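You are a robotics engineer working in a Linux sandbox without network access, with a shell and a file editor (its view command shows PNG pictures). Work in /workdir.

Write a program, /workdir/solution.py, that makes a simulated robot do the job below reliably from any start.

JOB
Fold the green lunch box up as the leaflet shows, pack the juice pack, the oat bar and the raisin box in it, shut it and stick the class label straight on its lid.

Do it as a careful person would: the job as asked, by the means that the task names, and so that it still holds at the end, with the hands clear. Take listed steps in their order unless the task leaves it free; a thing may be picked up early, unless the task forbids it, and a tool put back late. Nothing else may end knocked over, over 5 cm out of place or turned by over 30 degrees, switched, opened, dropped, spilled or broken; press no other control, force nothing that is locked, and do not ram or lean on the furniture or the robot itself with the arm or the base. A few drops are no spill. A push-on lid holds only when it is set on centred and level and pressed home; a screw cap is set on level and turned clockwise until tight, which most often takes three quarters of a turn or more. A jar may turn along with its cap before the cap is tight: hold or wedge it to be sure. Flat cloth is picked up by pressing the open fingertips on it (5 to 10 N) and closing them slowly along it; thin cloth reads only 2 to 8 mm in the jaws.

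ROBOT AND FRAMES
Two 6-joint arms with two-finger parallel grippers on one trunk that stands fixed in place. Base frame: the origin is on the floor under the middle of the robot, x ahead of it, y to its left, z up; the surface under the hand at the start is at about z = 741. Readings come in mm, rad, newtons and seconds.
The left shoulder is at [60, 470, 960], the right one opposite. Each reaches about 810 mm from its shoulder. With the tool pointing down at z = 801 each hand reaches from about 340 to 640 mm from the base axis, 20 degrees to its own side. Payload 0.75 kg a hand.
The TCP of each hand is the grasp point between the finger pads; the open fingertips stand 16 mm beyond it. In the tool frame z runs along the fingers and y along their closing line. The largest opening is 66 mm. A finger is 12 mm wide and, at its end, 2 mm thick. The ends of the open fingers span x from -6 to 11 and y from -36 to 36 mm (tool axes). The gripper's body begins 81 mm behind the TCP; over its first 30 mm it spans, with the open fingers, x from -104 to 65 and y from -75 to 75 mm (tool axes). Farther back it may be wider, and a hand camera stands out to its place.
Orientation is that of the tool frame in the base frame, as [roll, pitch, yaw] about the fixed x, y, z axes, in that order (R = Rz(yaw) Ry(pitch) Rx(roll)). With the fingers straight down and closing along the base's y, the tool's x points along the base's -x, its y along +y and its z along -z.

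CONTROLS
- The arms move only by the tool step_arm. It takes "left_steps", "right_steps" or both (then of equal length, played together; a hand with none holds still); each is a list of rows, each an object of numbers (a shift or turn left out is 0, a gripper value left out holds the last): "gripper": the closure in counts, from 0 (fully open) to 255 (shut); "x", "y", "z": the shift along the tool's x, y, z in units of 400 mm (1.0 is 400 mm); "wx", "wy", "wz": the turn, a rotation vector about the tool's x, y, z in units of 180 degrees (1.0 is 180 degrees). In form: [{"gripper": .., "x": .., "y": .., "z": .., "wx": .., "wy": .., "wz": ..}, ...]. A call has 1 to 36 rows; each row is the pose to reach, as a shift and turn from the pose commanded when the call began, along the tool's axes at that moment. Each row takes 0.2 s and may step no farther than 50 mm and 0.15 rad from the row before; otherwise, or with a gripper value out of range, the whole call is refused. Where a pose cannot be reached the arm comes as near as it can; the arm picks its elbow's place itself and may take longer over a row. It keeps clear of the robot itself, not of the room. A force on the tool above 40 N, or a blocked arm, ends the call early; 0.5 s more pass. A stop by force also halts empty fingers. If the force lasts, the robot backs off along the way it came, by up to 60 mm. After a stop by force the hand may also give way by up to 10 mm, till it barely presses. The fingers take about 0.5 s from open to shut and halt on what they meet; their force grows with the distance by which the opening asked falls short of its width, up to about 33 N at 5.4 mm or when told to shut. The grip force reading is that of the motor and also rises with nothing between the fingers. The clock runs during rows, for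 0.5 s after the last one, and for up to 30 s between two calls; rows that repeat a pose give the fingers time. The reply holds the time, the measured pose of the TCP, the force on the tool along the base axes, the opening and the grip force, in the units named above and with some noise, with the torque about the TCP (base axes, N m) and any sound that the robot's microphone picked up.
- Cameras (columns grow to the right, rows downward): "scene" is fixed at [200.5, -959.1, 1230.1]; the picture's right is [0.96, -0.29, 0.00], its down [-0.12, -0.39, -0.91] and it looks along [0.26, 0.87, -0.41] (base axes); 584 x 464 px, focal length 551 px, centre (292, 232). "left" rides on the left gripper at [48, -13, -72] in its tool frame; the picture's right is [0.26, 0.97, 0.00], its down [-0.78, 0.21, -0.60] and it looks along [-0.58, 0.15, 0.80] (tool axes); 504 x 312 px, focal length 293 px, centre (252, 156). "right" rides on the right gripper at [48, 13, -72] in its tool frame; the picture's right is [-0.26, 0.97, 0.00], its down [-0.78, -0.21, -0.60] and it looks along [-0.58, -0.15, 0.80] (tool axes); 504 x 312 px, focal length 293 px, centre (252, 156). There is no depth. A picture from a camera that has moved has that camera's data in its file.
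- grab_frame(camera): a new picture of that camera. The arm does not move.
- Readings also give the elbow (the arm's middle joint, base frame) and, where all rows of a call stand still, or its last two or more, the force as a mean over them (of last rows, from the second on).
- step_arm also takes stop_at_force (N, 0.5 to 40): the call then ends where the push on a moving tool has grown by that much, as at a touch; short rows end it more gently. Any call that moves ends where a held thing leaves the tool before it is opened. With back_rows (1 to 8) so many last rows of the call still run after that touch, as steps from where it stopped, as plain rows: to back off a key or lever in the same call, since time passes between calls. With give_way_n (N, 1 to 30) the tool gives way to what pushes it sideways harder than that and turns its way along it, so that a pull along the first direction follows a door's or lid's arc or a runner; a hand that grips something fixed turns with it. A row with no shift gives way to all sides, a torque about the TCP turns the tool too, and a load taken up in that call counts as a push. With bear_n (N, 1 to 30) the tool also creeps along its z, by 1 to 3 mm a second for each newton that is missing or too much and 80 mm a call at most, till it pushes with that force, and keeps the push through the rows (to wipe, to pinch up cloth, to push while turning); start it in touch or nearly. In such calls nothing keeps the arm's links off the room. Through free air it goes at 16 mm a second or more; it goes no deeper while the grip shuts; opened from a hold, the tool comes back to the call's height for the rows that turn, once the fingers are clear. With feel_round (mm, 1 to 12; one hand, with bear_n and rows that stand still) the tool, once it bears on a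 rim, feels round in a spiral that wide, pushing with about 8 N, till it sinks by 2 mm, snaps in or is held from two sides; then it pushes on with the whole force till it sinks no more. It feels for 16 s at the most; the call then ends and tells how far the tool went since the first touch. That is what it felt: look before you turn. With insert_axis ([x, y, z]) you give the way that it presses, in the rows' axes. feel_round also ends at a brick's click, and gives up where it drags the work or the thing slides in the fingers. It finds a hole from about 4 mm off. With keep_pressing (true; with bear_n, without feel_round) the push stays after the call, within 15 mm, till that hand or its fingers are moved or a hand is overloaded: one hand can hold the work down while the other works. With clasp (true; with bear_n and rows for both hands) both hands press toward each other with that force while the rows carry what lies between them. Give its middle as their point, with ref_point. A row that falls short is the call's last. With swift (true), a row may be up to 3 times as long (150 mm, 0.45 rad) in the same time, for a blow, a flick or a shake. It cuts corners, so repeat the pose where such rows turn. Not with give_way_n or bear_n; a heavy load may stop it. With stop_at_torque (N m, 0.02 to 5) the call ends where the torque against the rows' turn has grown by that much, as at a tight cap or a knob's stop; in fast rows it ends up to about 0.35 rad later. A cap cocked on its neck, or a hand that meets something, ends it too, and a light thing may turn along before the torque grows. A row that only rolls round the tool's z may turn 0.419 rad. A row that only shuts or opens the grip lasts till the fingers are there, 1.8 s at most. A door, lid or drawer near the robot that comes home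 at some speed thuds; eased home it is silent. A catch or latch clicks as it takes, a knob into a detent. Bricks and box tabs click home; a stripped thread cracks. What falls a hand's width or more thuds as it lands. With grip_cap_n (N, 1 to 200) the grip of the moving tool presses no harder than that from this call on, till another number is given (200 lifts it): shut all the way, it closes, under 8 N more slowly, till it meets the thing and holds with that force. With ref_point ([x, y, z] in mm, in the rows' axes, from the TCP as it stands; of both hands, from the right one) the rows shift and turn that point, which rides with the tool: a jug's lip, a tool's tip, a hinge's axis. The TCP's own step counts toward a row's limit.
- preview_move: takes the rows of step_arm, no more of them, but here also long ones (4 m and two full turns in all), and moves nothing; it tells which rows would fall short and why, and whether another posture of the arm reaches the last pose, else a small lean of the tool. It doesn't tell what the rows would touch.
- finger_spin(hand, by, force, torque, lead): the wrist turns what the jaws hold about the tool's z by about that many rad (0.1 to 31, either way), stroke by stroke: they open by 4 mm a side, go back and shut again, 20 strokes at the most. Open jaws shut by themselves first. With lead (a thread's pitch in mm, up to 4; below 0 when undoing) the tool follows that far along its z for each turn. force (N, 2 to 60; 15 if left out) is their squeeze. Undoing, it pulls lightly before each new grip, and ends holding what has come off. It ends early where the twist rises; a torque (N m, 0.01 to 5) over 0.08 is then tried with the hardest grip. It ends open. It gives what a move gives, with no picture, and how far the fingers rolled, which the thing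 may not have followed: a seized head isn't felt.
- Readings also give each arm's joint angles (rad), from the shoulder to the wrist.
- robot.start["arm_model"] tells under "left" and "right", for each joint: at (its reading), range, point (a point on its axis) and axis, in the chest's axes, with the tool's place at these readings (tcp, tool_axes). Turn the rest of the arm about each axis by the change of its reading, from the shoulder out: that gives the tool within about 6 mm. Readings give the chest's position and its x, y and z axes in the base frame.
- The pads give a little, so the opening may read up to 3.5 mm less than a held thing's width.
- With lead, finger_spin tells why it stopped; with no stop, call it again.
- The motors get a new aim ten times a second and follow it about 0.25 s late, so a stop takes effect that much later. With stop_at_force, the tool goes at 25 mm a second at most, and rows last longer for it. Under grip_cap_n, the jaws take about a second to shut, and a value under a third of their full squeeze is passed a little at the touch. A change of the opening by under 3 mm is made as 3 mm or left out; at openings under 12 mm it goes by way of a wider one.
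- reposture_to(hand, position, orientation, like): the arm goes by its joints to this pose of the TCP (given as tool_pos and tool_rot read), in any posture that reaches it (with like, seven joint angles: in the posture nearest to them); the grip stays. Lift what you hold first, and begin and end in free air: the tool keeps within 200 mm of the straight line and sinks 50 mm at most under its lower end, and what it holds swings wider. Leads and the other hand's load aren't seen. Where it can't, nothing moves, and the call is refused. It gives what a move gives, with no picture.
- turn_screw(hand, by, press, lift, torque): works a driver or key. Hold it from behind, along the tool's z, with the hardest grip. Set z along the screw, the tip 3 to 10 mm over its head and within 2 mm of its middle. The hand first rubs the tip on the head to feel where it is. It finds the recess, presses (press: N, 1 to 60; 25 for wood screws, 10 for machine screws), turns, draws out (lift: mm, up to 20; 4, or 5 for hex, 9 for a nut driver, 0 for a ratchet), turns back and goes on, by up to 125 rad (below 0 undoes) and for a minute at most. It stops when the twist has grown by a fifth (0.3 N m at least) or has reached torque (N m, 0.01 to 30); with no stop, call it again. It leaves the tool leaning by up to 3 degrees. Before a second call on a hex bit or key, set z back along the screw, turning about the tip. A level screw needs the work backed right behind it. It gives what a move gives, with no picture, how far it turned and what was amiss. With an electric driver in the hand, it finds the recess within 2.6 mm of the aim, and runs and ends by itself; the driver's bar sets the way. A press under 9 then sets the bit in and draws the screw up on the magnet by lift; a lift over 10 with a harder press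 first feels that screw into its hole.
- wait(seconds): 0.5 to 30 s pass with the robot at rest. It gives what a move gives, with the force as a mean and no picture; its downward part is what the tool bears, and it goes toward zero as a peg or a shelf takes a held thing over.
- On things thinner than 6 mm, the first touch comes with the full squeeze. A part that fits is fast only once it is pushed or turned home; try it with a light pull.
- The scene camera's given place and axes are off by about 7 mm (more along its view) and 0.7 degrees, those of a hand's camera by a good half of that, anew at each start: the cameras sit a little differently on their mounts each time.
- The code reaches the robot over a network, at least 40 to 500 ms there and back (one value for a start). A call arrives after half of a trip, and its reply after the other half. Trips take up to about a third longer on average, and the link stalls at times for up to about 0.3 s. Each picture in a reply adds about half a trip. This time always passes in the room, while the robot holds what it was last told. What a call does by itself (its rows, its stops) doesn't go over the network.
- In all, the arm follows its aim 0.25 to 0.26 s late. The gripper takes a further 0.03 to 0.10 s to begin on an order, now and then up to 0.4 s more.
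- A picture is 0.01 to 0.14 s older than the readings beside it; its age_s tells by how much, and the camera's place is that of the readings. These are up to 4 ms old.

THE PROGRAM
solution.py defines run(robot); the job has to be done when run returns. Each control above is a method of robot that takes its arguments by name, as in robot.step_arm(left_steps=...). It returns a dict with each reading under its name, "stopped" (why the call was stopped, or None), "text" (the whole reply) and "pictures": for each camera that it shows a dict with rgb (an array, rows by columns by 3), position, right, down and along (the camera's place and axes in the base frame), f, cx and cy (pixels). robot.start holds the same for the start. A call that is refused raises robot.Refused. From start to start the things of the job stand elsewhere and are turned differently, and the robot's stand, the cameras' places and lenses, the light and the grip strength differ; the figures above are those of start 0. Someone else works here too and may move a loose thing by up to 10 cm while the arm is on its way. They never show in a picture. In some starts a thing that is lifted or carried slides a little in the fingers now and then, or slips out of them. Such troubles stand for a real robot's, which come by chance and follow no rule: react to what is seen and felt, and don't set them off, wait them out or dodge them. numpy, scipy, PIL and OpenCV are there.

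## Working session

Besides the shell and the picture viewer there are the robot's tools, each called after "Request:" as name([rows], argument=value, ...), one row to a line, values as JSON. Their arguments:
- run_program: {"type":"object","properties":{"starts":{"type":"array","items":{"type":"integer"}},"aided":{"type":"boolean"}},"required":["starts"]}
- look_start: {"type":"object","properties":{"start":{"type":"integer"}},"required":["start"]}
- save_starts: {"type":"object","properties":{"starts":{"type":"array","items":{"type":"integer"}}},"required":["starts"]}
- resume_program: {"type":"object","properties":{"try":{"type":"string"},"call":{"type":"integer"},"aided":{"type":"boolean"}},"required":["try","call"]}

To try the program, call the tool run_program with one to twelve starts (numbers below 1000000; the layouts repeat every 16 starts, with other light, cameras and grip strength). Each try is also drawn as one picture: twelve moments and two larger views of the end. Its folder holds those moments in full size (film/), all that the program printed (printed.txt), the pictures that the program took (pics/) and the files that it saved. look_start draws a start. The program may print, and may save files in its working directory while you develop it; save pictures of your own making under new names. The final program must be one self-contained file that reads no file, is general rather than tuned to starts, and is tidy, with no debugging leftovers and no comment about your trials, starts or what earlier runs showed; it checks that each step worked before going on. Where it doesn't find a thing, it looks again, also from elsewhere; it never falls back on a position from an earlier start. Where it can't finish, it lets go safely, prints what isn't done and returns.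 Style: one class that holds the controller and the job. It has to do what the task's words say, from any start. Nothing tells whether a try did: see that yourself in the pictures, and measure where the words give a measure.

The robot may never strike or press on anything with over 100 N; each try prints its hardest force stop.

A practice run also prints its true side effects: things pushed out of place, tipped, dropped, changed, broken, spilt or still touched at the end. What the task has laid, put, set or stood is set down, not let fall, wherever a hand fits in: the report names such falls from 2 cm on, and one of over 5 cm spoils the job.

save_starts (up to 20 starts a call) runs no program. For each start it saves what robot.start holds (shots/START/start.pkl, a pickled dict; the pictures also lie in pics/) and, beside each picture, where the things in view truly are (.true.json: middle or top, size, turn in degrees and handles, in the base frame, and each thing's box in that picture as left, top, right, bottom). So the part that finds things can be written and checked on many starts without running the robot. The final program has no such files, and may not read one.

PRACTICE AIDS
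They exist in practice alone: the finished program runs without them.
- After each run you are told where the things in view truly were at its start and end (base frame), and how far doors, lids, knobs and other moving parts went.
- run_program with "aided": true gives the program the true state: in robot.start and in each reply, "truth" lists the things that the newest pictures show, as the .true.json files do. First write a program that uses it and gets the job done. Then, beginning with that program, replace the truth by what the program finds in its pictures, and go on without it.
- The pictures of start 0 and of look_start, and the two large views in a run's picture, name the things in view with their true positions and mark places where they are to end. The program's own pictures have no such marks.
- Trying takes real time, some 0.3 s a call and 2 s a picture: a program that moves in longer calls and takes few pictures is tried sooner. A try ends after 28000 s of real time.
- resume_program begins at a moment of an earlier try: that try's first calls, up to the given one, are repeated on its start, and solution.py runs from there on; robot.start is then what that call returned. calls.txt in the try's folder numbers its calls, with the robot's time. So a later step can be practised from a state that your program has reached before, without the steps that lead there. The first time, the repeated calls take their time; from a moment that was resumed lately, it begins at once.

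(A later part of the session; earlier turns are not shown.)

```bash
cd /workdir/dev; cat > leaf.py <<'EOF'
"leaflet error in logged runs"
from core import *
seen={}
for d in sorted(glob.glob('/workdir/runs/1[1-9]*')):
    try: L=pickle.load(open(d+'/log.pkl','rb')); c=pickle.loads(L['ck']['end'])
    except Exception: continue
    t=c['truth'].get('leaflet'); e=c['things'].get('leaflet')
    if t and e and min(n for n,_ in L['pics'])<5:
        D=inv(shift(vec(*t['centre']))@turn(Z,t['yaw']+90))@e.pose; seen[int(d.split('start')[1].split('_')[0])]=(d.split('/')[-1][:3],round(D[0,3]+88),round(D[1,3]),round(bearing(D[:,0])))
    elif not e: print(d,'none')
print(*['%d:%s(%d %d %d)'%(k,*v) for k,v in sorted(seen.items())])
EOF
python3 leaf.py; cat > /tmp/a.py <<'EOF'
import sys; sys.path.insert(0,'/workdir/dev')
from core import *
r=Replay('141_start60'); K=sorted(k for k in r.log['pics'] if k[1]=='scene')[:2]; V=[r.view(*k) for k in K]; j=r.at('end'); ims=[]
for v in V:
    im=np.uint8(np.clip(v.rgb,0,255))[...,::-1].copy(); cv2.polylines(im,[np.int32(j.project(v,apply(j.things['leaflet'].pose,LEAFLET)))],True,(0,0,255)); ims.append(im)
sheet(ims,2)
EOF
python3 /tmp/a.py
```

```text
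/workdir/runs/124_start26 none
/workdir/runs/126_start26 none
0:113(1 1 4) 1:128(-7 4 1) 2:118(-1 -13 5) 3:115(-6 -4 5) 4:132(0 -13 -1) 5:132(-2 -1 1) 6:113(-4 7 7) 7:115(5 2 -6) 8:121(1 -1 1) 9:118(-5 -16 6) 10:128(1 -13 1) 11:128(-6 0 -1) 12:118(-5 -10 8) 13:121(-3 -8 -1) 14:118(4 6 -7) 15:118(-4 0 7) 18:121(-3 -2 -1) 21:137(-7 -2 0) 22:132(-10 14 0) 23:121(-3 2 0) 26:128(-4 -16 -2) 27:128(-11 1 0) 30:128(0 0 -1) 31:128(-10 7 0) 34:132(1 0 0) 40:137(-5 -2 0) 42:132(-1 -11 0) 44:132(80 -39 -54) 45:137(-5 5 0) 46:140(-5 -2 0) 48:137(-2 2 0) 49:137(-4 8 1) 50:137(41 -84 1) 51:140(-3 8 1) 52:140(2 -12 -1) 53:140(-5 3 1) 54:140(-5 14 1) 55:140(-19 11 -1) 56:140(-6 -1 1) 57:140(-1 -1 0) 58:141(-4 -14 1) 59:141(-6 8 0) 60:141(-164 -182 -65) 61:141(-6 -6 -1) 62:141(-3 1 0) 63:141(0 10 1) 64:141(-3 -1 0) 65:141(-7 8 1) 66:141(-2 -2 -1) 68:141(0 -6 -1)
```

View /tmp/m.png

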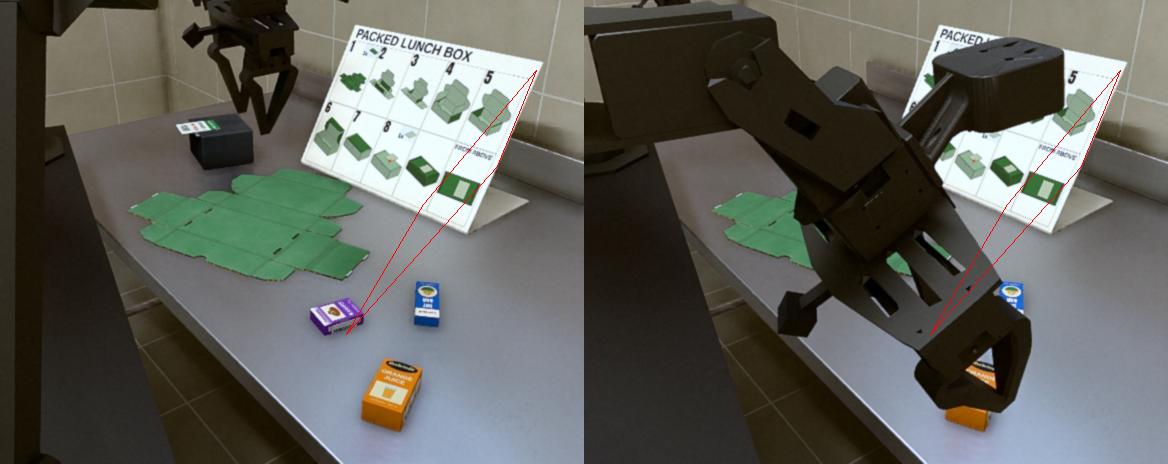

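```bash
cd /workdir/dev; grep -n "PARKED" src/*.py | cut -c1-150; cat > /tmp/a.py <<'EOF'
import sys; sys.path.insert(0,'/workdir/dev')
from core import *
C=[PARKED,vec(0,-0.9,1.6,0,1.0,0),vec(0,-0.6,1.2,0,1.0,0),vec(0,-1.5,2.6,0,1.6,0),vec(0,-1.3,2.0,0,1.4,0)]
print([LunchBoxJob.links('left',q)[-1][:3,3].round() for q in C],[LunchBoxJob.links('left',q)[2][:3,3].round() for q in C])
for i in range(16):
    st=pickle.load(open(f'/workdir/shots/{i}/start.pkl','rb')); j=fake(st); v=j.prepare('scene',st['pictures']['scene']); T=truth(i); m=vec(*T['green lunch box']['centre'])
    P=m+corners(range(-100,401,50),range(-400,401,50),(0,100)); P=P[j.in_picture(v,j.project(v,P))]; eye=j.eye(v)[0][:3,3]
    print(i,eye.round(),*[h[0]+str([int(100*j.hidden(eye,P,j.arm_bodies(h,q,OPEN),8).mean()) for q in C]) for h in HANDS])
EOF
python3 /tmp/a.py
```

```text
src/00_head.py:152:PARKED = vec(0, -0.9, 2.45, 0, 1.0, 0)
src/40_plan.py:50:        if np.abs(self.posture(hand) - PARKED).max() > 0.15:
src/40_plan.py:52:            self.travel(hand, PARKED, OPEN)
src/42_stroke.py:48:            if self.stroke_is_clear(hand, qs, openings, self.obstacles(hand, stroke.touching, PARKED), panels):
[array([ 274.,  470., 1034.]), array([ 254.,  470., 1397.]), array([ 309.,  470., 1483.]), array([118., 470., 996.]), array([ 153.,  470., 1226.])] [array([-138.,  470., 1193.]), array([-138.,  470., 1193.]), array([ -60.,  470., 1241.]), array([-235.,  470., 1041.]), array([-213.,  470., 1098.])]
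0 [ 200. -959. 1230.] l[0, 0, 0, 0, 0] r[13, 0, 0, 0, 0]
1 [ 520. -747. 1182.] l[0, 0, 0, 0, 0] r[0, 0, 0, 0, 0]
2 [ 919. -314. 1191.] l[0, 0, 0, 0, 0] r[0, 0, 0, 0, 0]
3 [ 314. -850. 1232.] l[0, 0, 0, 0, 0] r[3, 0, 0, 0, 0]
4 [ 267.  743. 1160.] l[14, 0, 0, 0, 0] r[0, 0, 0, 0, 0]
5 [ 665. -335. 1194.] l[0, 0, 0, 0, 0] r[0, 0, 0, 0, 0]
6 [ 205. -817. 1106.] l[0, 0, 0, 0, 0] r[11, 0, 0, 0, 0]
7 [ 137.  903. 1141.] l[5, 0, 0, 0, 0] r[0, 0, 0, 0, 0]
8 [ 736. -430. 1124.] l[0, 0, 0, 0, 0] r[0, 0, 0, 0, 0]
9 [  308. -1281.  1355.] l[0, 0, 0, 0, 0] r[5, 0, 0, 0, 0]
10 [-575. 1025. 1297.] l[0, 0, 0, 2, 1] r[0, 0, 0, 0, 0]
11 [ 217.  735. 1254.] l[31, 0, 0, 0, 0] r[0, 0, 0, 0, 0]
12 [ 229. -784. 1105.] l[0, 0, 0, 0, 0] r[21, 0, 0, 0, 0]
13 [ 170.  903. 1066.] l[0, 0, 0, 0, 0] r[0, 0, 0, 0, 0]
14 [ 342.  882. 1095.] l[0, 0, 0, 0, 0] r[0, 0, 0, 0, 0]
15 [ 278. -937. 1056.] l[0, 0, 0, 0, 0] r[0, 0, 0, 0, 0]
```

```bash
cd /workdir/dev; cat > _e.py <<'EOF'
from ed import *
put('35','''
    def find_leaflet(self, views):
        """Seeks a large bright board with green pictures on it. What one scene picture does not show is taken from another."""
        merged = None
        for view in views:
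            paper, seen = self.wiped(view.rgb.mean(2), 31), self.in_sight(view, self.state[TABLE], self.things)
            pictures = view.card * seen * (paper > np.percentile(paper, 70))
            if (pictures > 0.2).sum() > 100:
                level = np.median(paper[pictures > 0.2])
                votes = self.standing_out(paper, 6) + 3 * pictures + np.clip(4 * (paper / level - 0.8), -1, 0) - 0.05
                merged = np.where(seen, votes, np.where(view.vote > 0, -3, -0.2) if merged is None else merged)
        if merged is not None:
            guesses = [(*(self.state[:2] + polar(350, a)), a, self.state[TABLE]) for a in range(-120, 121, 30)]
            pose, _ = max((self.locate([(view, merged, LEAFLET)], guess, (130, 130, 45, 0)) for guess in guesses), key=lambda fit: fit[1])
            outline = np.vstack([LEAFLET - 8 * X, LEAFLET * (1.2, 1, 0)]) * (1, 1.02, 1)
            self.things['leaflet'] = SimpleNamespace(body=solid(outline, 14), pose=pose)
            self.dbg = merged
''')
EOF
python3 _e.py; cat > leaf2.py <<'EOF'
"refit the leaflet on logged runs"
from core import *
def ev(d,show=None):
    r=Replay(d); c=pickle.loads(r.log['ck']['end']); t=c['truth'].get('leaflet')
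    first=min(int(k[1:]) for k in r.log['ck'] if k[0]=='s'); k=max(i for i,o in enumerate(r.log['obs']) if o['views'][-1][0]<first); r.load(k); j=r.j
    V=[r.view(*k) for k in sorted(k for k in r.log['pics'] if k[1]=='scene')[:2]]; j.find_leaflet(V); e=j.things['leaflet']
    TP=shift(vec(*t['centre'][:2],j.state[TABLE]))@turn(Z,t['yaw']+90)@shift(-91*X); D=inv(TP)@e.pose
    if show is not None:
        for im in (np.uint8(np.clip(V[1].rgb,0,255))[...,::-1].copy(),cv2.cvtColor(np.uint8(np.clip(128+127*j.dbg,0,255)),cv2.COLOR_GRAY2BGR)):
            for P,col in((e.pose,(0,0,255)),(TP,(255,0,0))): cv2.polylines(im,[np.int32(j.project(V[1],apply(P,LEAFLET)))],True,col)
            show.append(cv2.resize(im,None,fx=.6,fy=.6,interpolation=cv2.INTER_AREA))
    return round(D[0,3]),round(D[1,3]),round(bearing(D[:,0]))
if sys.argv[1:]:
    ims=[]; print([ev(d,ims) for d in sys.argv[1:]]); sheet(ims,4)
else:
    R={int(d.split('start')[1]):d.split('/')[-1] for n in (121,128,132,137,140,141) for d in glob.glob(f'/workdir/runs/{n}_*')}
    E={k:ev(d) for k,d in sorted(R.items())}; print(len(E),np.median(np.abs(list(E.values())),0),{R[k]:e for k,e in E.items() if max(abs(e[0]),abs(e[1]),4*abs(e[2]))>14})
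EOF
time python3 leaf2.py
```

```text
41 [2. 4. 1.] {'128_start26': (-2, -16, -2), '132_start44': (-18, -1, 2), '137_start50': (45, -85, 1), '140_start55': (-15, 12, -1)}
real	0m16.490s
user	0m21.809s
sys	0m0.651s
```

```bash
cd /workdir/dev; python3 leaf2.py 137_start50 141_start60
```

```text
[(45, -85, 1), (-1, 3, 0)]
```

View /tmp/m.png

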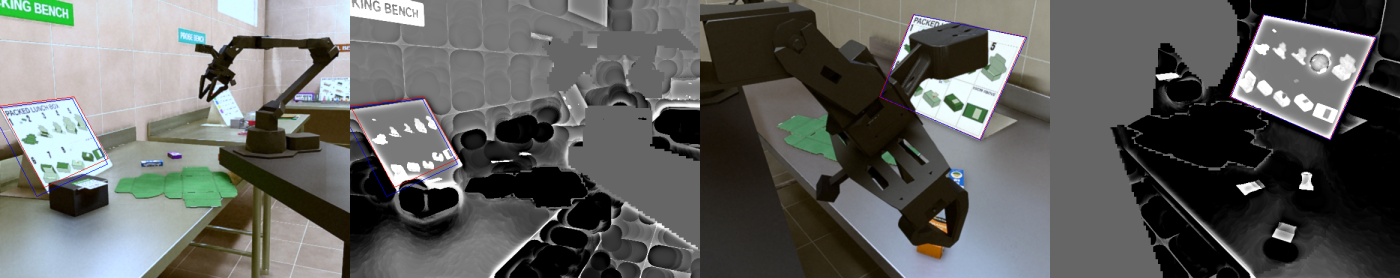

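```bash
cd /workdir/dev; cat > _e.py <<'EOF'
from ed import *
put('35','''
    def leaflet_votes(self, views):
        """Votes for a bright board with green pictures on it. What one scene picture does not show is taken from another."""
        merged = np.where(views[0].vote > 0, -3, -0.2)
        for view in views:
            paper, seen = self.wiped(view.rgb.mean(2), 31), self.in_sight(view, self.state[TABLE], self.things)
            pictures = view.card * seen * (paper > np.percentile(paper, 70))
            if (pictures > 0.2).sum() > 100:
                level = np.median(paper[pictures > 0.2])
                votes = self.standing_out(paper, 6) + 3 * pictures + np.clip(4 * (paper / level - 0.8), -1, 0) - 0.05
                merged = np.where(seen, votes, merged)
        return merged

    def find_leaflet(self, views):
        """Seeks the leaflet all round the far side of the box."""
        votes = self.leaflet_votes(views)
        guesses = [(*(self.state[:2] + polar(350, a)), a) for a in range(-120, 121, 30)]
        score, pose = max((self.locate(views[0], votes, guess, (130, 130, 45)) for guess in guesses), key=lambda fit: fit[0])
        if score > 0:
            outline = np.vstack([LEAFLET - 8 * X, LEAFLET * (1.2, 1, 0)]) * (1, 1.02, 1)
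            self.things['leaflet'] = SimpleNamespace(body=solid(outline, 14), pose=pose, score=score)

    def locate(self, view, votes, guess, spans):
        """The most votes that the leaflet covers at a place near a guess (x, y, yaw), and its pose there."""
        sums = np.cumsum(np.pad(np.float32(votes), 1), axis=1)
        best = np.array([guess], float)
        for count, narrowing in [(1200, 1)] + [(200, 0.25 * 0.7 ** i) for i in range(12)]:
            trials = best[self.random.integers(len(best), size=count)] + narrowing * self.random.uniform(-1, 1, (count, 3)) * spans
            poses = standing(trials, self.state[TABLE])
            scores = self.coverage(view, sums, LEAFLET, poses)
            best = trials[np.argsort(-scores)[:20]]
        return scores.max(), poses[scores.argmax()]
''')
EOF
python3 _e.py; grep -n "locate(" src/*.py | cut -c1-80; cat > leaf3.py <<'EOF'
from core import *
for d in sys.argv[1:]:
    r=Replay(d); O=r.log['obs']
    first=min(int(k[1:]) for k in r.log['ck'] if k[0]=='s'); k=max(i for i,o in enumerate(O) if o['views'][-1][0]<first); r.load(k); j=r.j
    V=[r.view(*k) for k in sorted(k for k in r.log['pics'] if k[1]=='scene')[:2]]; j.find_leaflet(V); e=j.things['leaflet']; out=[]; n=0
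    for i in range(k+1,len(O),3):
        if O[i]['views'][0][1]!='scene': continue
        v=r.load(i)[0]; j.state=O[i]['after']; votes=j.leaflet_votes([v]); g=(*e.pose[:2,3],bearing(e.pose[:,0]))
        s0,_=j.locate(v,votes,g,(8,8,2)); s1,p=j.locate(v,votes,g,(110,110,20)); dd=norm((p-e.pose)[:2,3]); n+=s1>.6*e.score
        if dd>25 and s1>.4*e.score and s1-s0>.1*e.score: out.append('%d:%.0f(%.1f>%.1f)'%(i,dd,s0/e.score,s1/e.score))
    print(d,round(e.score),n,*out[:9])
EOF
time python3 leaf3.py 137_start50 $(cd ../runs; ls -d 14[01]_*)
```

```text
src/35_survey.py:15:    def locate(self, view, votes, guess, spans):
src/35_survey.py:51:        score, pose = max((self.locate(views[0], votes, gues
137_start50 5222 27 10:90(1.0>1.2) 13:90(1.0>1.2) 16:90(1.0>1.2) 19:90(1.0>1.2) 22:72(1.0>1.2) 25:89(1.0>1.2) 28:88(1.0>1.2) 31:87(1.0>1.2) 34:86(1.0>1.2)
140_start46 6300 26
140_start51 10472 11
140_start52 6625 26
140_start53 6204 24
140_start54 6705 12 63:170(-0.1>0.5) 69:147(0.3>0.6) 72:67(-0.4>0.5) 81:85(0.3>0.5) 108:29(0.5>0.6)
140_start55 4758 28
140_start56 7840 26 18:141(0.2>0.4) 51:38(0.6>0.7) 54:133(0.6>0.7) 60:81(0.3>0.4)
140_start57 5752 29
141_start58 10160 25
141_start59 6733 11 38:82(0.3>0.6) 44:103(0.1>0.4)
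141_start60 12525 2
141_start61 3723 28
141_start62 8223 33
141_start63 9413 0 75:93(-0.1>0.5) 78:79(-0.2>0.5) 84:88(-0.5>0.5)
141_start64 9063 32
141_start65 8632 25 56:62(-0.0>0.5) 59:94(-0.4>0.5)
141_start66 6917 22 37:119(-0.1>0.5) 43:132(-0.2>0.5) 79:77(0.3>0.4)
141_start68 7032 32
real	1m35.158s
user	2m33.972s
sys	0m0.813s
```

```bash
cd /workdir/dev; cat > _e.py <<'EOF'
from ed import *
put('35','''
    def follow_leaflet(self, view):
        """Notes the leaflet's new place if someone has moved it."""
        leaflet = self.things.get('leaflet')
        if not leaflet:
            self.find_leaflet([view])
            return
        votes, known = self.leaflet_votes([view]), (*leaflet.pose[:2, 3], bearing(leaflet.pose[:, 0]))
        (there, _), (score, pose) = (self.locate(view, votes, known, spans) for spans in ((8, 8, 2), (110, 110, 20)))
        if score > max(0.85 * leaflet.score, there + 0.1 * leaflet.score):
            leaflet.pose = pose

    def parking_posture(self, view, hand):
        """The lowest parked posture that leaves the scene camera a free view of the work."""
        points = self.state[:3] + corners(range(-100, 401, 50), range(-400, 401, 50), (0, 100))
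        points, eye = points[self.in_picture(view, self.project(view, points))], self.eye(view)[0][:3, 3]
        for raised in (0, 0.3, 0.6, 0.85):
            q = PARKED - (0, 0, raised, 0, 0, 0)
            if self.hidden(eye, points, self.arm_bodies(hand, q, OPEN), 8).sum() <= 0.06 * len(points):
                break
        return q

    def survey(self):
        """Finds all things, and takes the table to be the area that they span."""
        self.wake()
        views = [self.snap('scene')]
        self.find_box(views)
        self.find_leaflet(views)
        for hand in HANDS:
            self.parked[hand] = self.parking_posture(views[0], hand)
            self.park(hand)
        views.append(self.snap('scene'))
        self.find_box(views[1:])
        self.find_leaflet(views)
        self.middle = self.state[:3].copy()
        self.seek('feeder')
        for name in FOOD:
            self.find(views[1], name, self.middle, 550)
        self.workers = [hand for hand in HANDS if norm(self.middle - SHOULDER[hand]) < 830]
        for hand in self.workers:
            self.calibrate(hand)
        self.find_leaflet(views)
        self.middle = self.state[:3].copy()
        for name in [*FOOD, 'feeder']:
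            self.seek(name)
        self.widen_table(np.vstack([apply(pose, body.corners) for body, pose in self.room_bodies()[1:] + self.box_bodies()[:1]]))
        self.follow_leaflet(self.snap('scene'))
''')
rep("""        if np.abs(self.posture(hand) - PARKED).max() > 0.15:""","""        if np.abs(self.posture(hand) - self.parked[hand]).max() > 0.15:""")
rep("self.travel(hand, PARKED, OPEN)","self.travel(hand, self.parked[hand], OPEN)")
rep("self.obstacles(hand, stroke.touching, PARKED)","self.obstacles(hand, stroke.touching, parked=True)")
rep("without=(), other_posture=None):\n        \"\"\"Points on everything but the box and this arm.\"\"\"","without=(), parked=False):\n        \"\"\"Points on everything but the box and this arm, with the other arm where it is or parked.\"\"\"")
rep("self.posture(other) if other_posture is None else other_posture","self.parked[other] if parked else self.posture(other)")
rep("""        self.hand = 'left'
""","""        self.parked = {hand: PARKED for hand in HANDS}
        self.hand = 'left'
""")
rep("""for name, share in shares.items()):
                    return
""","""for name, share in shares.items()):
                    self.follow_leaflet(some[0])
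                    return
""")
s=open('harness.py').read().replace("KEEP=('aim',","KEEP=('parked','aim',"); open('harness.py','w').write(s)
s=open('order.py').read().replace("wiped find_leaflet","wiped leaflet_votes find_leaflet follow_leaflet").replace("wake calibrate","wake parking_posture calibrate"); open('order.py','w').write(s)
EOF
python3 _e.py; python3 order.py; python3 build.py < std.py
sed -i "s/J.find_leaflet=lambda s,v:give(s,'leaflet');/J.find_leaflet=J.follow_leaflet=lambda s,v:give(s,'leaflet');/" mock.py; timeout 560 ./mall.sh 12 11 2>&1 | tail -5 | cut -c1-300; tail -qn2 /tmp/mo_1[12].txt | cut -c1-200
```

```text
unused run
unused Lengths
12:40/9/0 11:48/7/3 
== MARK end 876 t 940.4 cpu 69

== MARK end 828 t 893.4 cpu 60
```

```bash
cd /workdir/dev; rm -rf src_v9; cp -r src src_v9; cat > wrapl.py <<'EOF'
"wrap long lines inside brackets; the rest is listed"
import glob,io,tokenize,ast,re
W=130
def whole(): return ''.join(open(f).read() for f in sorted(glob.glob('src/*.py')))
before=ast.dump(ast.parse(whole())); left=[]
for f in sorted(glob.glob('src/*.py')):
    skip=set()
    while True:
        s=open(f).read(); pre='' if '00_' in f else 'class A:\n'; L=(pre+s).split('\n')
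        todo=[i for i,l in enumerate(L) if len(l)>W and l not in skip]
        if not todo: break
        i=todo[0]; stack=[]; cands=[]; infor=[]
        for t in tokenize.generate_tokens(io.StringIO(pre+s).readline):
            if t.start[0]>i+1: break
            if t.type==tokenize.OP and t.string in '([{': stack.append([t.end[1] if L[t.end[0]-1][t.end[1]:].strip() else len(L[t.end[0]])-len(L[t.end[0]].lstrip()),False])
            elif t.type==tokenize.OP and t.string in ')]}': stack.pop()
            elif stack:
                if t.string in('for','lambda'): stack[-1][1]=True
                if t.string in('in',':'): stack[-1][1]=False
                if t.start[0]==i+1:
                    k=t.end[1] if t.string==',' and not stack[-1][1] else t.start[1]-1 if t.type==tokenize.NAME and t.string in('for','if') else None
                    if k and L[i][:k].strip() and L[i][k:].strip() and k<=W and stack[-1][0]+len(L[i][k:].strip())<=W and stack[-1][0]<58 and k>55:
                        cands.append((len(stack),t.string==',',abs(k-100),k,stack[-1][0]))
        if cands and min(cands)[0]<=2:
            *_,k,ind=min(cands); L[i:i+1]=[L[i][:k],' '*ind+L[i][k:].strip()]; open(f,'w').write('\n'.join(L)[len(pre):])
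        else: skip.add(L[i]); left.append(L[i])
assert before==ast.dump(ast.parse(whole()))
print(len(left)); print('\n'.join(left))
EOF
python3 wrapl.py
```

```text
24
    'wing': ('lid', X, 87, [(87, 115.1), (102.1, 120.5), (112.3, 128), (122.8, 139), (136.9, 160.6), (136.9, 194.8), (87, 212.7)]),
# and those in swept must be free for the card to pass (both in the box frame). Its subject is looked at once more before it begins.
        x, z = x * np.cos(shoulder + elbow) - z * np.sin(shoulder + elbow), z * np.cos(shoulder + elbow) + x * np.sin(shoulder + elbow)
        """Points (in the box frame) that these panels pass, with the creases at each of the angles and the box at each of the poses."""
        covered = self.screened(view, points, without=without) | self.hidden(self.eye(view)[0][:3, 3], points, self.box_bodies(), 3)
            scores = np.array([sum(self.sample(view.vote, self.project(view, places[:, None] + apply(turn(Z, yaw), points))).sum(1)
        angle = max(spread(least, most, 3), key=lambda angle: self.likeness(views, self.bent({name: angle}, state)) - 3 * abs(angle - self.angle(name)))
        """The likeness and the pose of the top of what looks most like a thing, standing on the level of near and within reach of it."""
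        if self.overlap(self.footing()[None], stroke.support)[0] < -10 or self.gap(self.room_bodies(), apply(self.footing(), stroke.swept)) < 4:
        """Of pairs of a stroke that takes a thing and a maker of one that puts it down, makes one. False if the thing is out of reach."""
        """The stroke that takes a panel so far over that it springs back to where it is wanted. The table flattens a wall's ears."""
        """The joint room that a stroke has after each move of the box; none where the box bars the way to what must be fetched for it."""
            poses = standing(places, self.state[TABLE]) @ shift(spot) @ turn(Z, heading) @ frame(-pitch * X, vec(sin(pitch), 0, -cos(pitch)), Y)
        """Sets the back wall upright by an ear. While it leans out, its ears stand too high for the side walls to close over them."""
                lambda angle, upright, heel: footing @ turn(-x * Y, heel, 100 * x * X) @ inv(footing) @ self.pose_of(name, {name: angle, wall: upright}),
        On the way the push passes from the outer fingertip to the inner one. Meanwhile the jaws move alone and drag the box inward,
        """Where the fingertips hold a piece of food, in its own frame: they close across it, and the hand leans toward its -y end."""
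        merit = norm(places[:, :2] - self.middle[:2], axis=1) - 0.5 * norm(places[:, :2] - SHOULDER[self.nearest_hand(origin)][:2], axis=1)
        """Like an ear, a wing is turned with the box pressed on the table. The more the hand leans, the later it meets the flap."""
                lambda angle, lid, heel: footing @ turn(-x * Y, heel, vec(100 * x, 0, 130)) @ inv(footing) @ self.pose_of(name, {name: angle, 'lid': lid}),
                        push=[pushing(*key) for key in ((0, max(self.angle('flap'), 60), -20, 56), (2, 88, -25, 56), (5, 108, -34, 50))],
        """The label's free end meets the lid first. Then the upper finger pins it while the lower one draws away from its glue."""
            return dict(enter=[at(0, 70, 20)], dab=[at(y, height, opening) for y, opening in ((0, 20), (28, 40), (0, 40), (-28, 40)) for height in (20, 0, 20)],
        """The shut box cannot be turned. If the hand cannot lay the label along one edge of the lid, it lays it along the other."""
```

```bash
cd /workdir/dev; cat > _e.py <<'EOF'
from ed import *
rep("(122.8, 139), (136.9, 160.6), (136.9, 194.8)","(122.8, 139),\n                            (136.9, 160.6), (136.9, 194.8)")
rep("""# A stroke of one hand. plan(**variant) gives its legs, each a list of (pose, opening) waypoints, and act(legs, **variant)
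# runs them. The hand may meet the moving panels and the things it is touching; the points in support must lie on the table,
# and those in swept must be free for the card to pass (both in the box frame). Its subject is looked at once more before it begins.
# It can be made only where the stroke that it comes after can be made too. Its tilts are the poses that it tips the box through.
""","""# A stroke of one hand:
#   plan(**variant) gives its legs, each a list of (pose, opening) waypoints, and act(legs, **variant) runs them;
#   the hand may meet the moving panels and the things that it is touching;
#   the points in support must lie on the table, and those in swept must be free for the card to pass (both in the box frame);
#   its subject is looked at once more before it begins;
#   it can be made only where the stroke that it comes after can be made too;
#   its tilts are the poses that it tips the box through.
""")
rep("""        x, z = x * np.cos(shoulder + elbow) - z * np.sin(shoulder + elbow), z * np.cos(shoulder + elbow) + x * np.sin(shoulder + elbow)
""","""        pitch = shoulder + elbow
        x, z = x * np.cos(pitch) - z * np.sin(pitch), z * np.cos(pitch) + x * np.sin(pitch)
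""")
rep("with the creases at each of the angles and the box at each of the poses.","with the creases at these angles and the box at these poses.")
rep("""        covered = self.screened(view, points, without=without) | self.hidden(self.eye(view)[0][:3, 3], points, self.box_bodies(), 3)
""","""        covered = self.screened(view, points, without=without)
        covered |= self.hidden(self.eye(view)[0][:3, 3], points, self.box_bodies(), 3)
""")
put('30','''
    def scan(self, views, state, name, most):
        """The guess with one crease at the angle that explains the views best."""
        def merit(angle):
            return self.likeness(views, self.bent({name: angle}, state)) - 3 * abs(angle - self.angle(name))

        least = -18 * (self.angle(self.panels[name].parent) > 45)
        return self.bent({name: max(spread(least, most, 3), key=merit)}, state)
''')
rep("The likeness and the pose of the top of what looks most like a thing, standing on the level of near and within reach of it.","The likeness and the top's pose of what looks most like a thing, on the level of near and within reach of it.")
rep("""        if self.overlap(self.footing()[None], stroke.support)[0] < -10 or self.gap(self.room_bodies(), apply(self.footing(), stroke.swept)) < 4:
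""","""        footing = self.footing()
        if self.overlap(footing[None], stroke.support)[0] < -10 or self.gap(self.room_bodies(), apply(footing, stroke.swept)) < 4:
""")
rep("Of pairs of a stroke that takes a thing and a maker of one that puts it down, makes one. False if the thing is out of reach.","Makes one pair of a stroke that takes a thing and (from its maker) one that puts it down. False if none reaches it.")
rep("The stroke that takes a panel so far over that it springs back to where it is wanted. The table flattens a wall's ears.","Takes a panel so far over that it springs back to where it is wanted. The table flattens a wall's ears.")
rep("The joint room that a stroke has after each move of the box; none where the box bars the way to what must be fetched for it.","A stroke's joint room after each move of the box; none where the box bars the way to what must be fetched for it.")
rep("""            poses = standing(places, self.state[TABLE]) @ shift(spot) @ turn(Z, heading) @ frame(-pitch * X, vec(sin(pitch), 0, -cos(pitch)), Y)
""","""            tip = shift(spot) @ turn(Z, heading) @ frame(-pitch * X, vec(sin(pitch), 0, -cos(pitch)), Y)
            poses = standing(places, self.state[TABLE]) @ tip
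""")
rep("its ears stand too high for the side walls to close over them.","its ears stand too high for the side walls to close.")
rep("""            footing = self.footing()
            ways = self.there_and_back(
                lambda angle, upright, heel: footing @ turn(-x * Y, heel, 100 * x * X) @ inv(footing) @ self.pose_of(name, {name: angle, wall: upright}),
""","""            ways = self.there_and_back(
                lambda angle, upright, heel: self.pose_of(name, {name: angle, wall: upright}, turn(-x * Y, heel, 100 * x * X)),
""")
rep("""            footing = self.footing()
            ways = self.there_and_back(
                lambda angle, lid, heel: footing @ turn(-x * Y, heel, vec(100 * x, 0, 130)) @ inv(footing) @ self.pose_of(name, {name: angle, 'lid': lid}),
""","""            ways = self.there_and_back(
                lambda angle, lid, heel: self.pose_of(name, {name: angle, 'lid': lid}, turn(-x * Y, heel, vec(100 * x, 0, 130))),
""")
rep("""            footing, now = self.footing(), (self.angle('front'), self.angle(ear))
            ways = self.there_and_back(
                lambda wall, angle, heel: footing @ tilt(heel) @ inv(footing) @ self.pose_of(ear, {'front': wall, ear: angle}),
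""","""            now = self.angle('front'), self.angle(ear)
            ways = self.there_and_back(
                lambda wall, angle, heel: self.pose_of(ear, {'front': wall, ear: angle}, tilt(heel)),
""")
put('20','''
    def pose_of(self, name, angles, tilt=STILL):
        """A panel's pose with some creases at other angles and the whole box tilted in its own frame."""
        footing = self.footing()
        return footing @ tilt @ inv(footing) @ self.panel_poses(self.bent(angles))[name]
''')
rep("ORIGIN = np.zeros(3)\n","ORIGIN = np.zeros(3)\nSTILL = np.eye(4)\n")
rep("poses=(np.eye(4),)","poses=(STILL,)")
rep("""Meanwhile the jaws move alone and drag the box inward,
        which keeps""","""Meanwhile the jaws move alone
        and drag the box inward, which keeps""")
rep("in its own frame: they close across it, and the hand leans toward its -y end.","in its own frame: across it, with the hand leaning toward its -y end.")
rep("""self.middle[:2], axis=1) - 0.5 * norm(places""","""self.middle[:2], axis=1)
        merit -= 0.5 * norm(places""")
rep("Like an ear, a wing is turned with","A wing is turned with")
rep("""for key in ((0, max(self.angle('flap'), 60), -20, 56), (2, 88,""","""for key in ((0, max(self.angle('flap'), 60), -20, 56),
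                                                        (2, 88,""")
rep("Then the upper finger pins it while the lower one draws away from its glue.","Then the upper finger pins it while the lower one leaves its glue.")
rep("""            return dict(enter=[at(0, 70, 20)], dab=[at(y, height, opening) for y, opening in ((0, 20), (28, 40), (0, 40), (-28, 40)) for height in (20, 0, 20)],
""","""            spots = (0, 20), (28, 40), (0, 40), (-28, 40)
            return dict(enter=[at(0, 70, 20)],
                        dab=[at(y, height, opening) for y, opening in spots for height in (20, 0, 20)],
""")
rep("If the hand cannot lay the label along one edge of the lid, it lays it along the other.","If the label cannot be laid along one edge of the lid, it goes along the other.")
EOF
python3 _e.py; python3 wrapl.py; python3 build.py < std.py; timeout 560 ./mall.sh 12 2>&1 | tail -5 | cut -c1-300; python3 final.py; wc ../solution.py
```

```text
1
            scores = np.array([sum(self.sample(view.vote, self.project(view, places[:, None] + apply(turn(Z, yaw), points))).sum(1)
12:40/9/0 
  2355  14843 129271 ../solution.py
```

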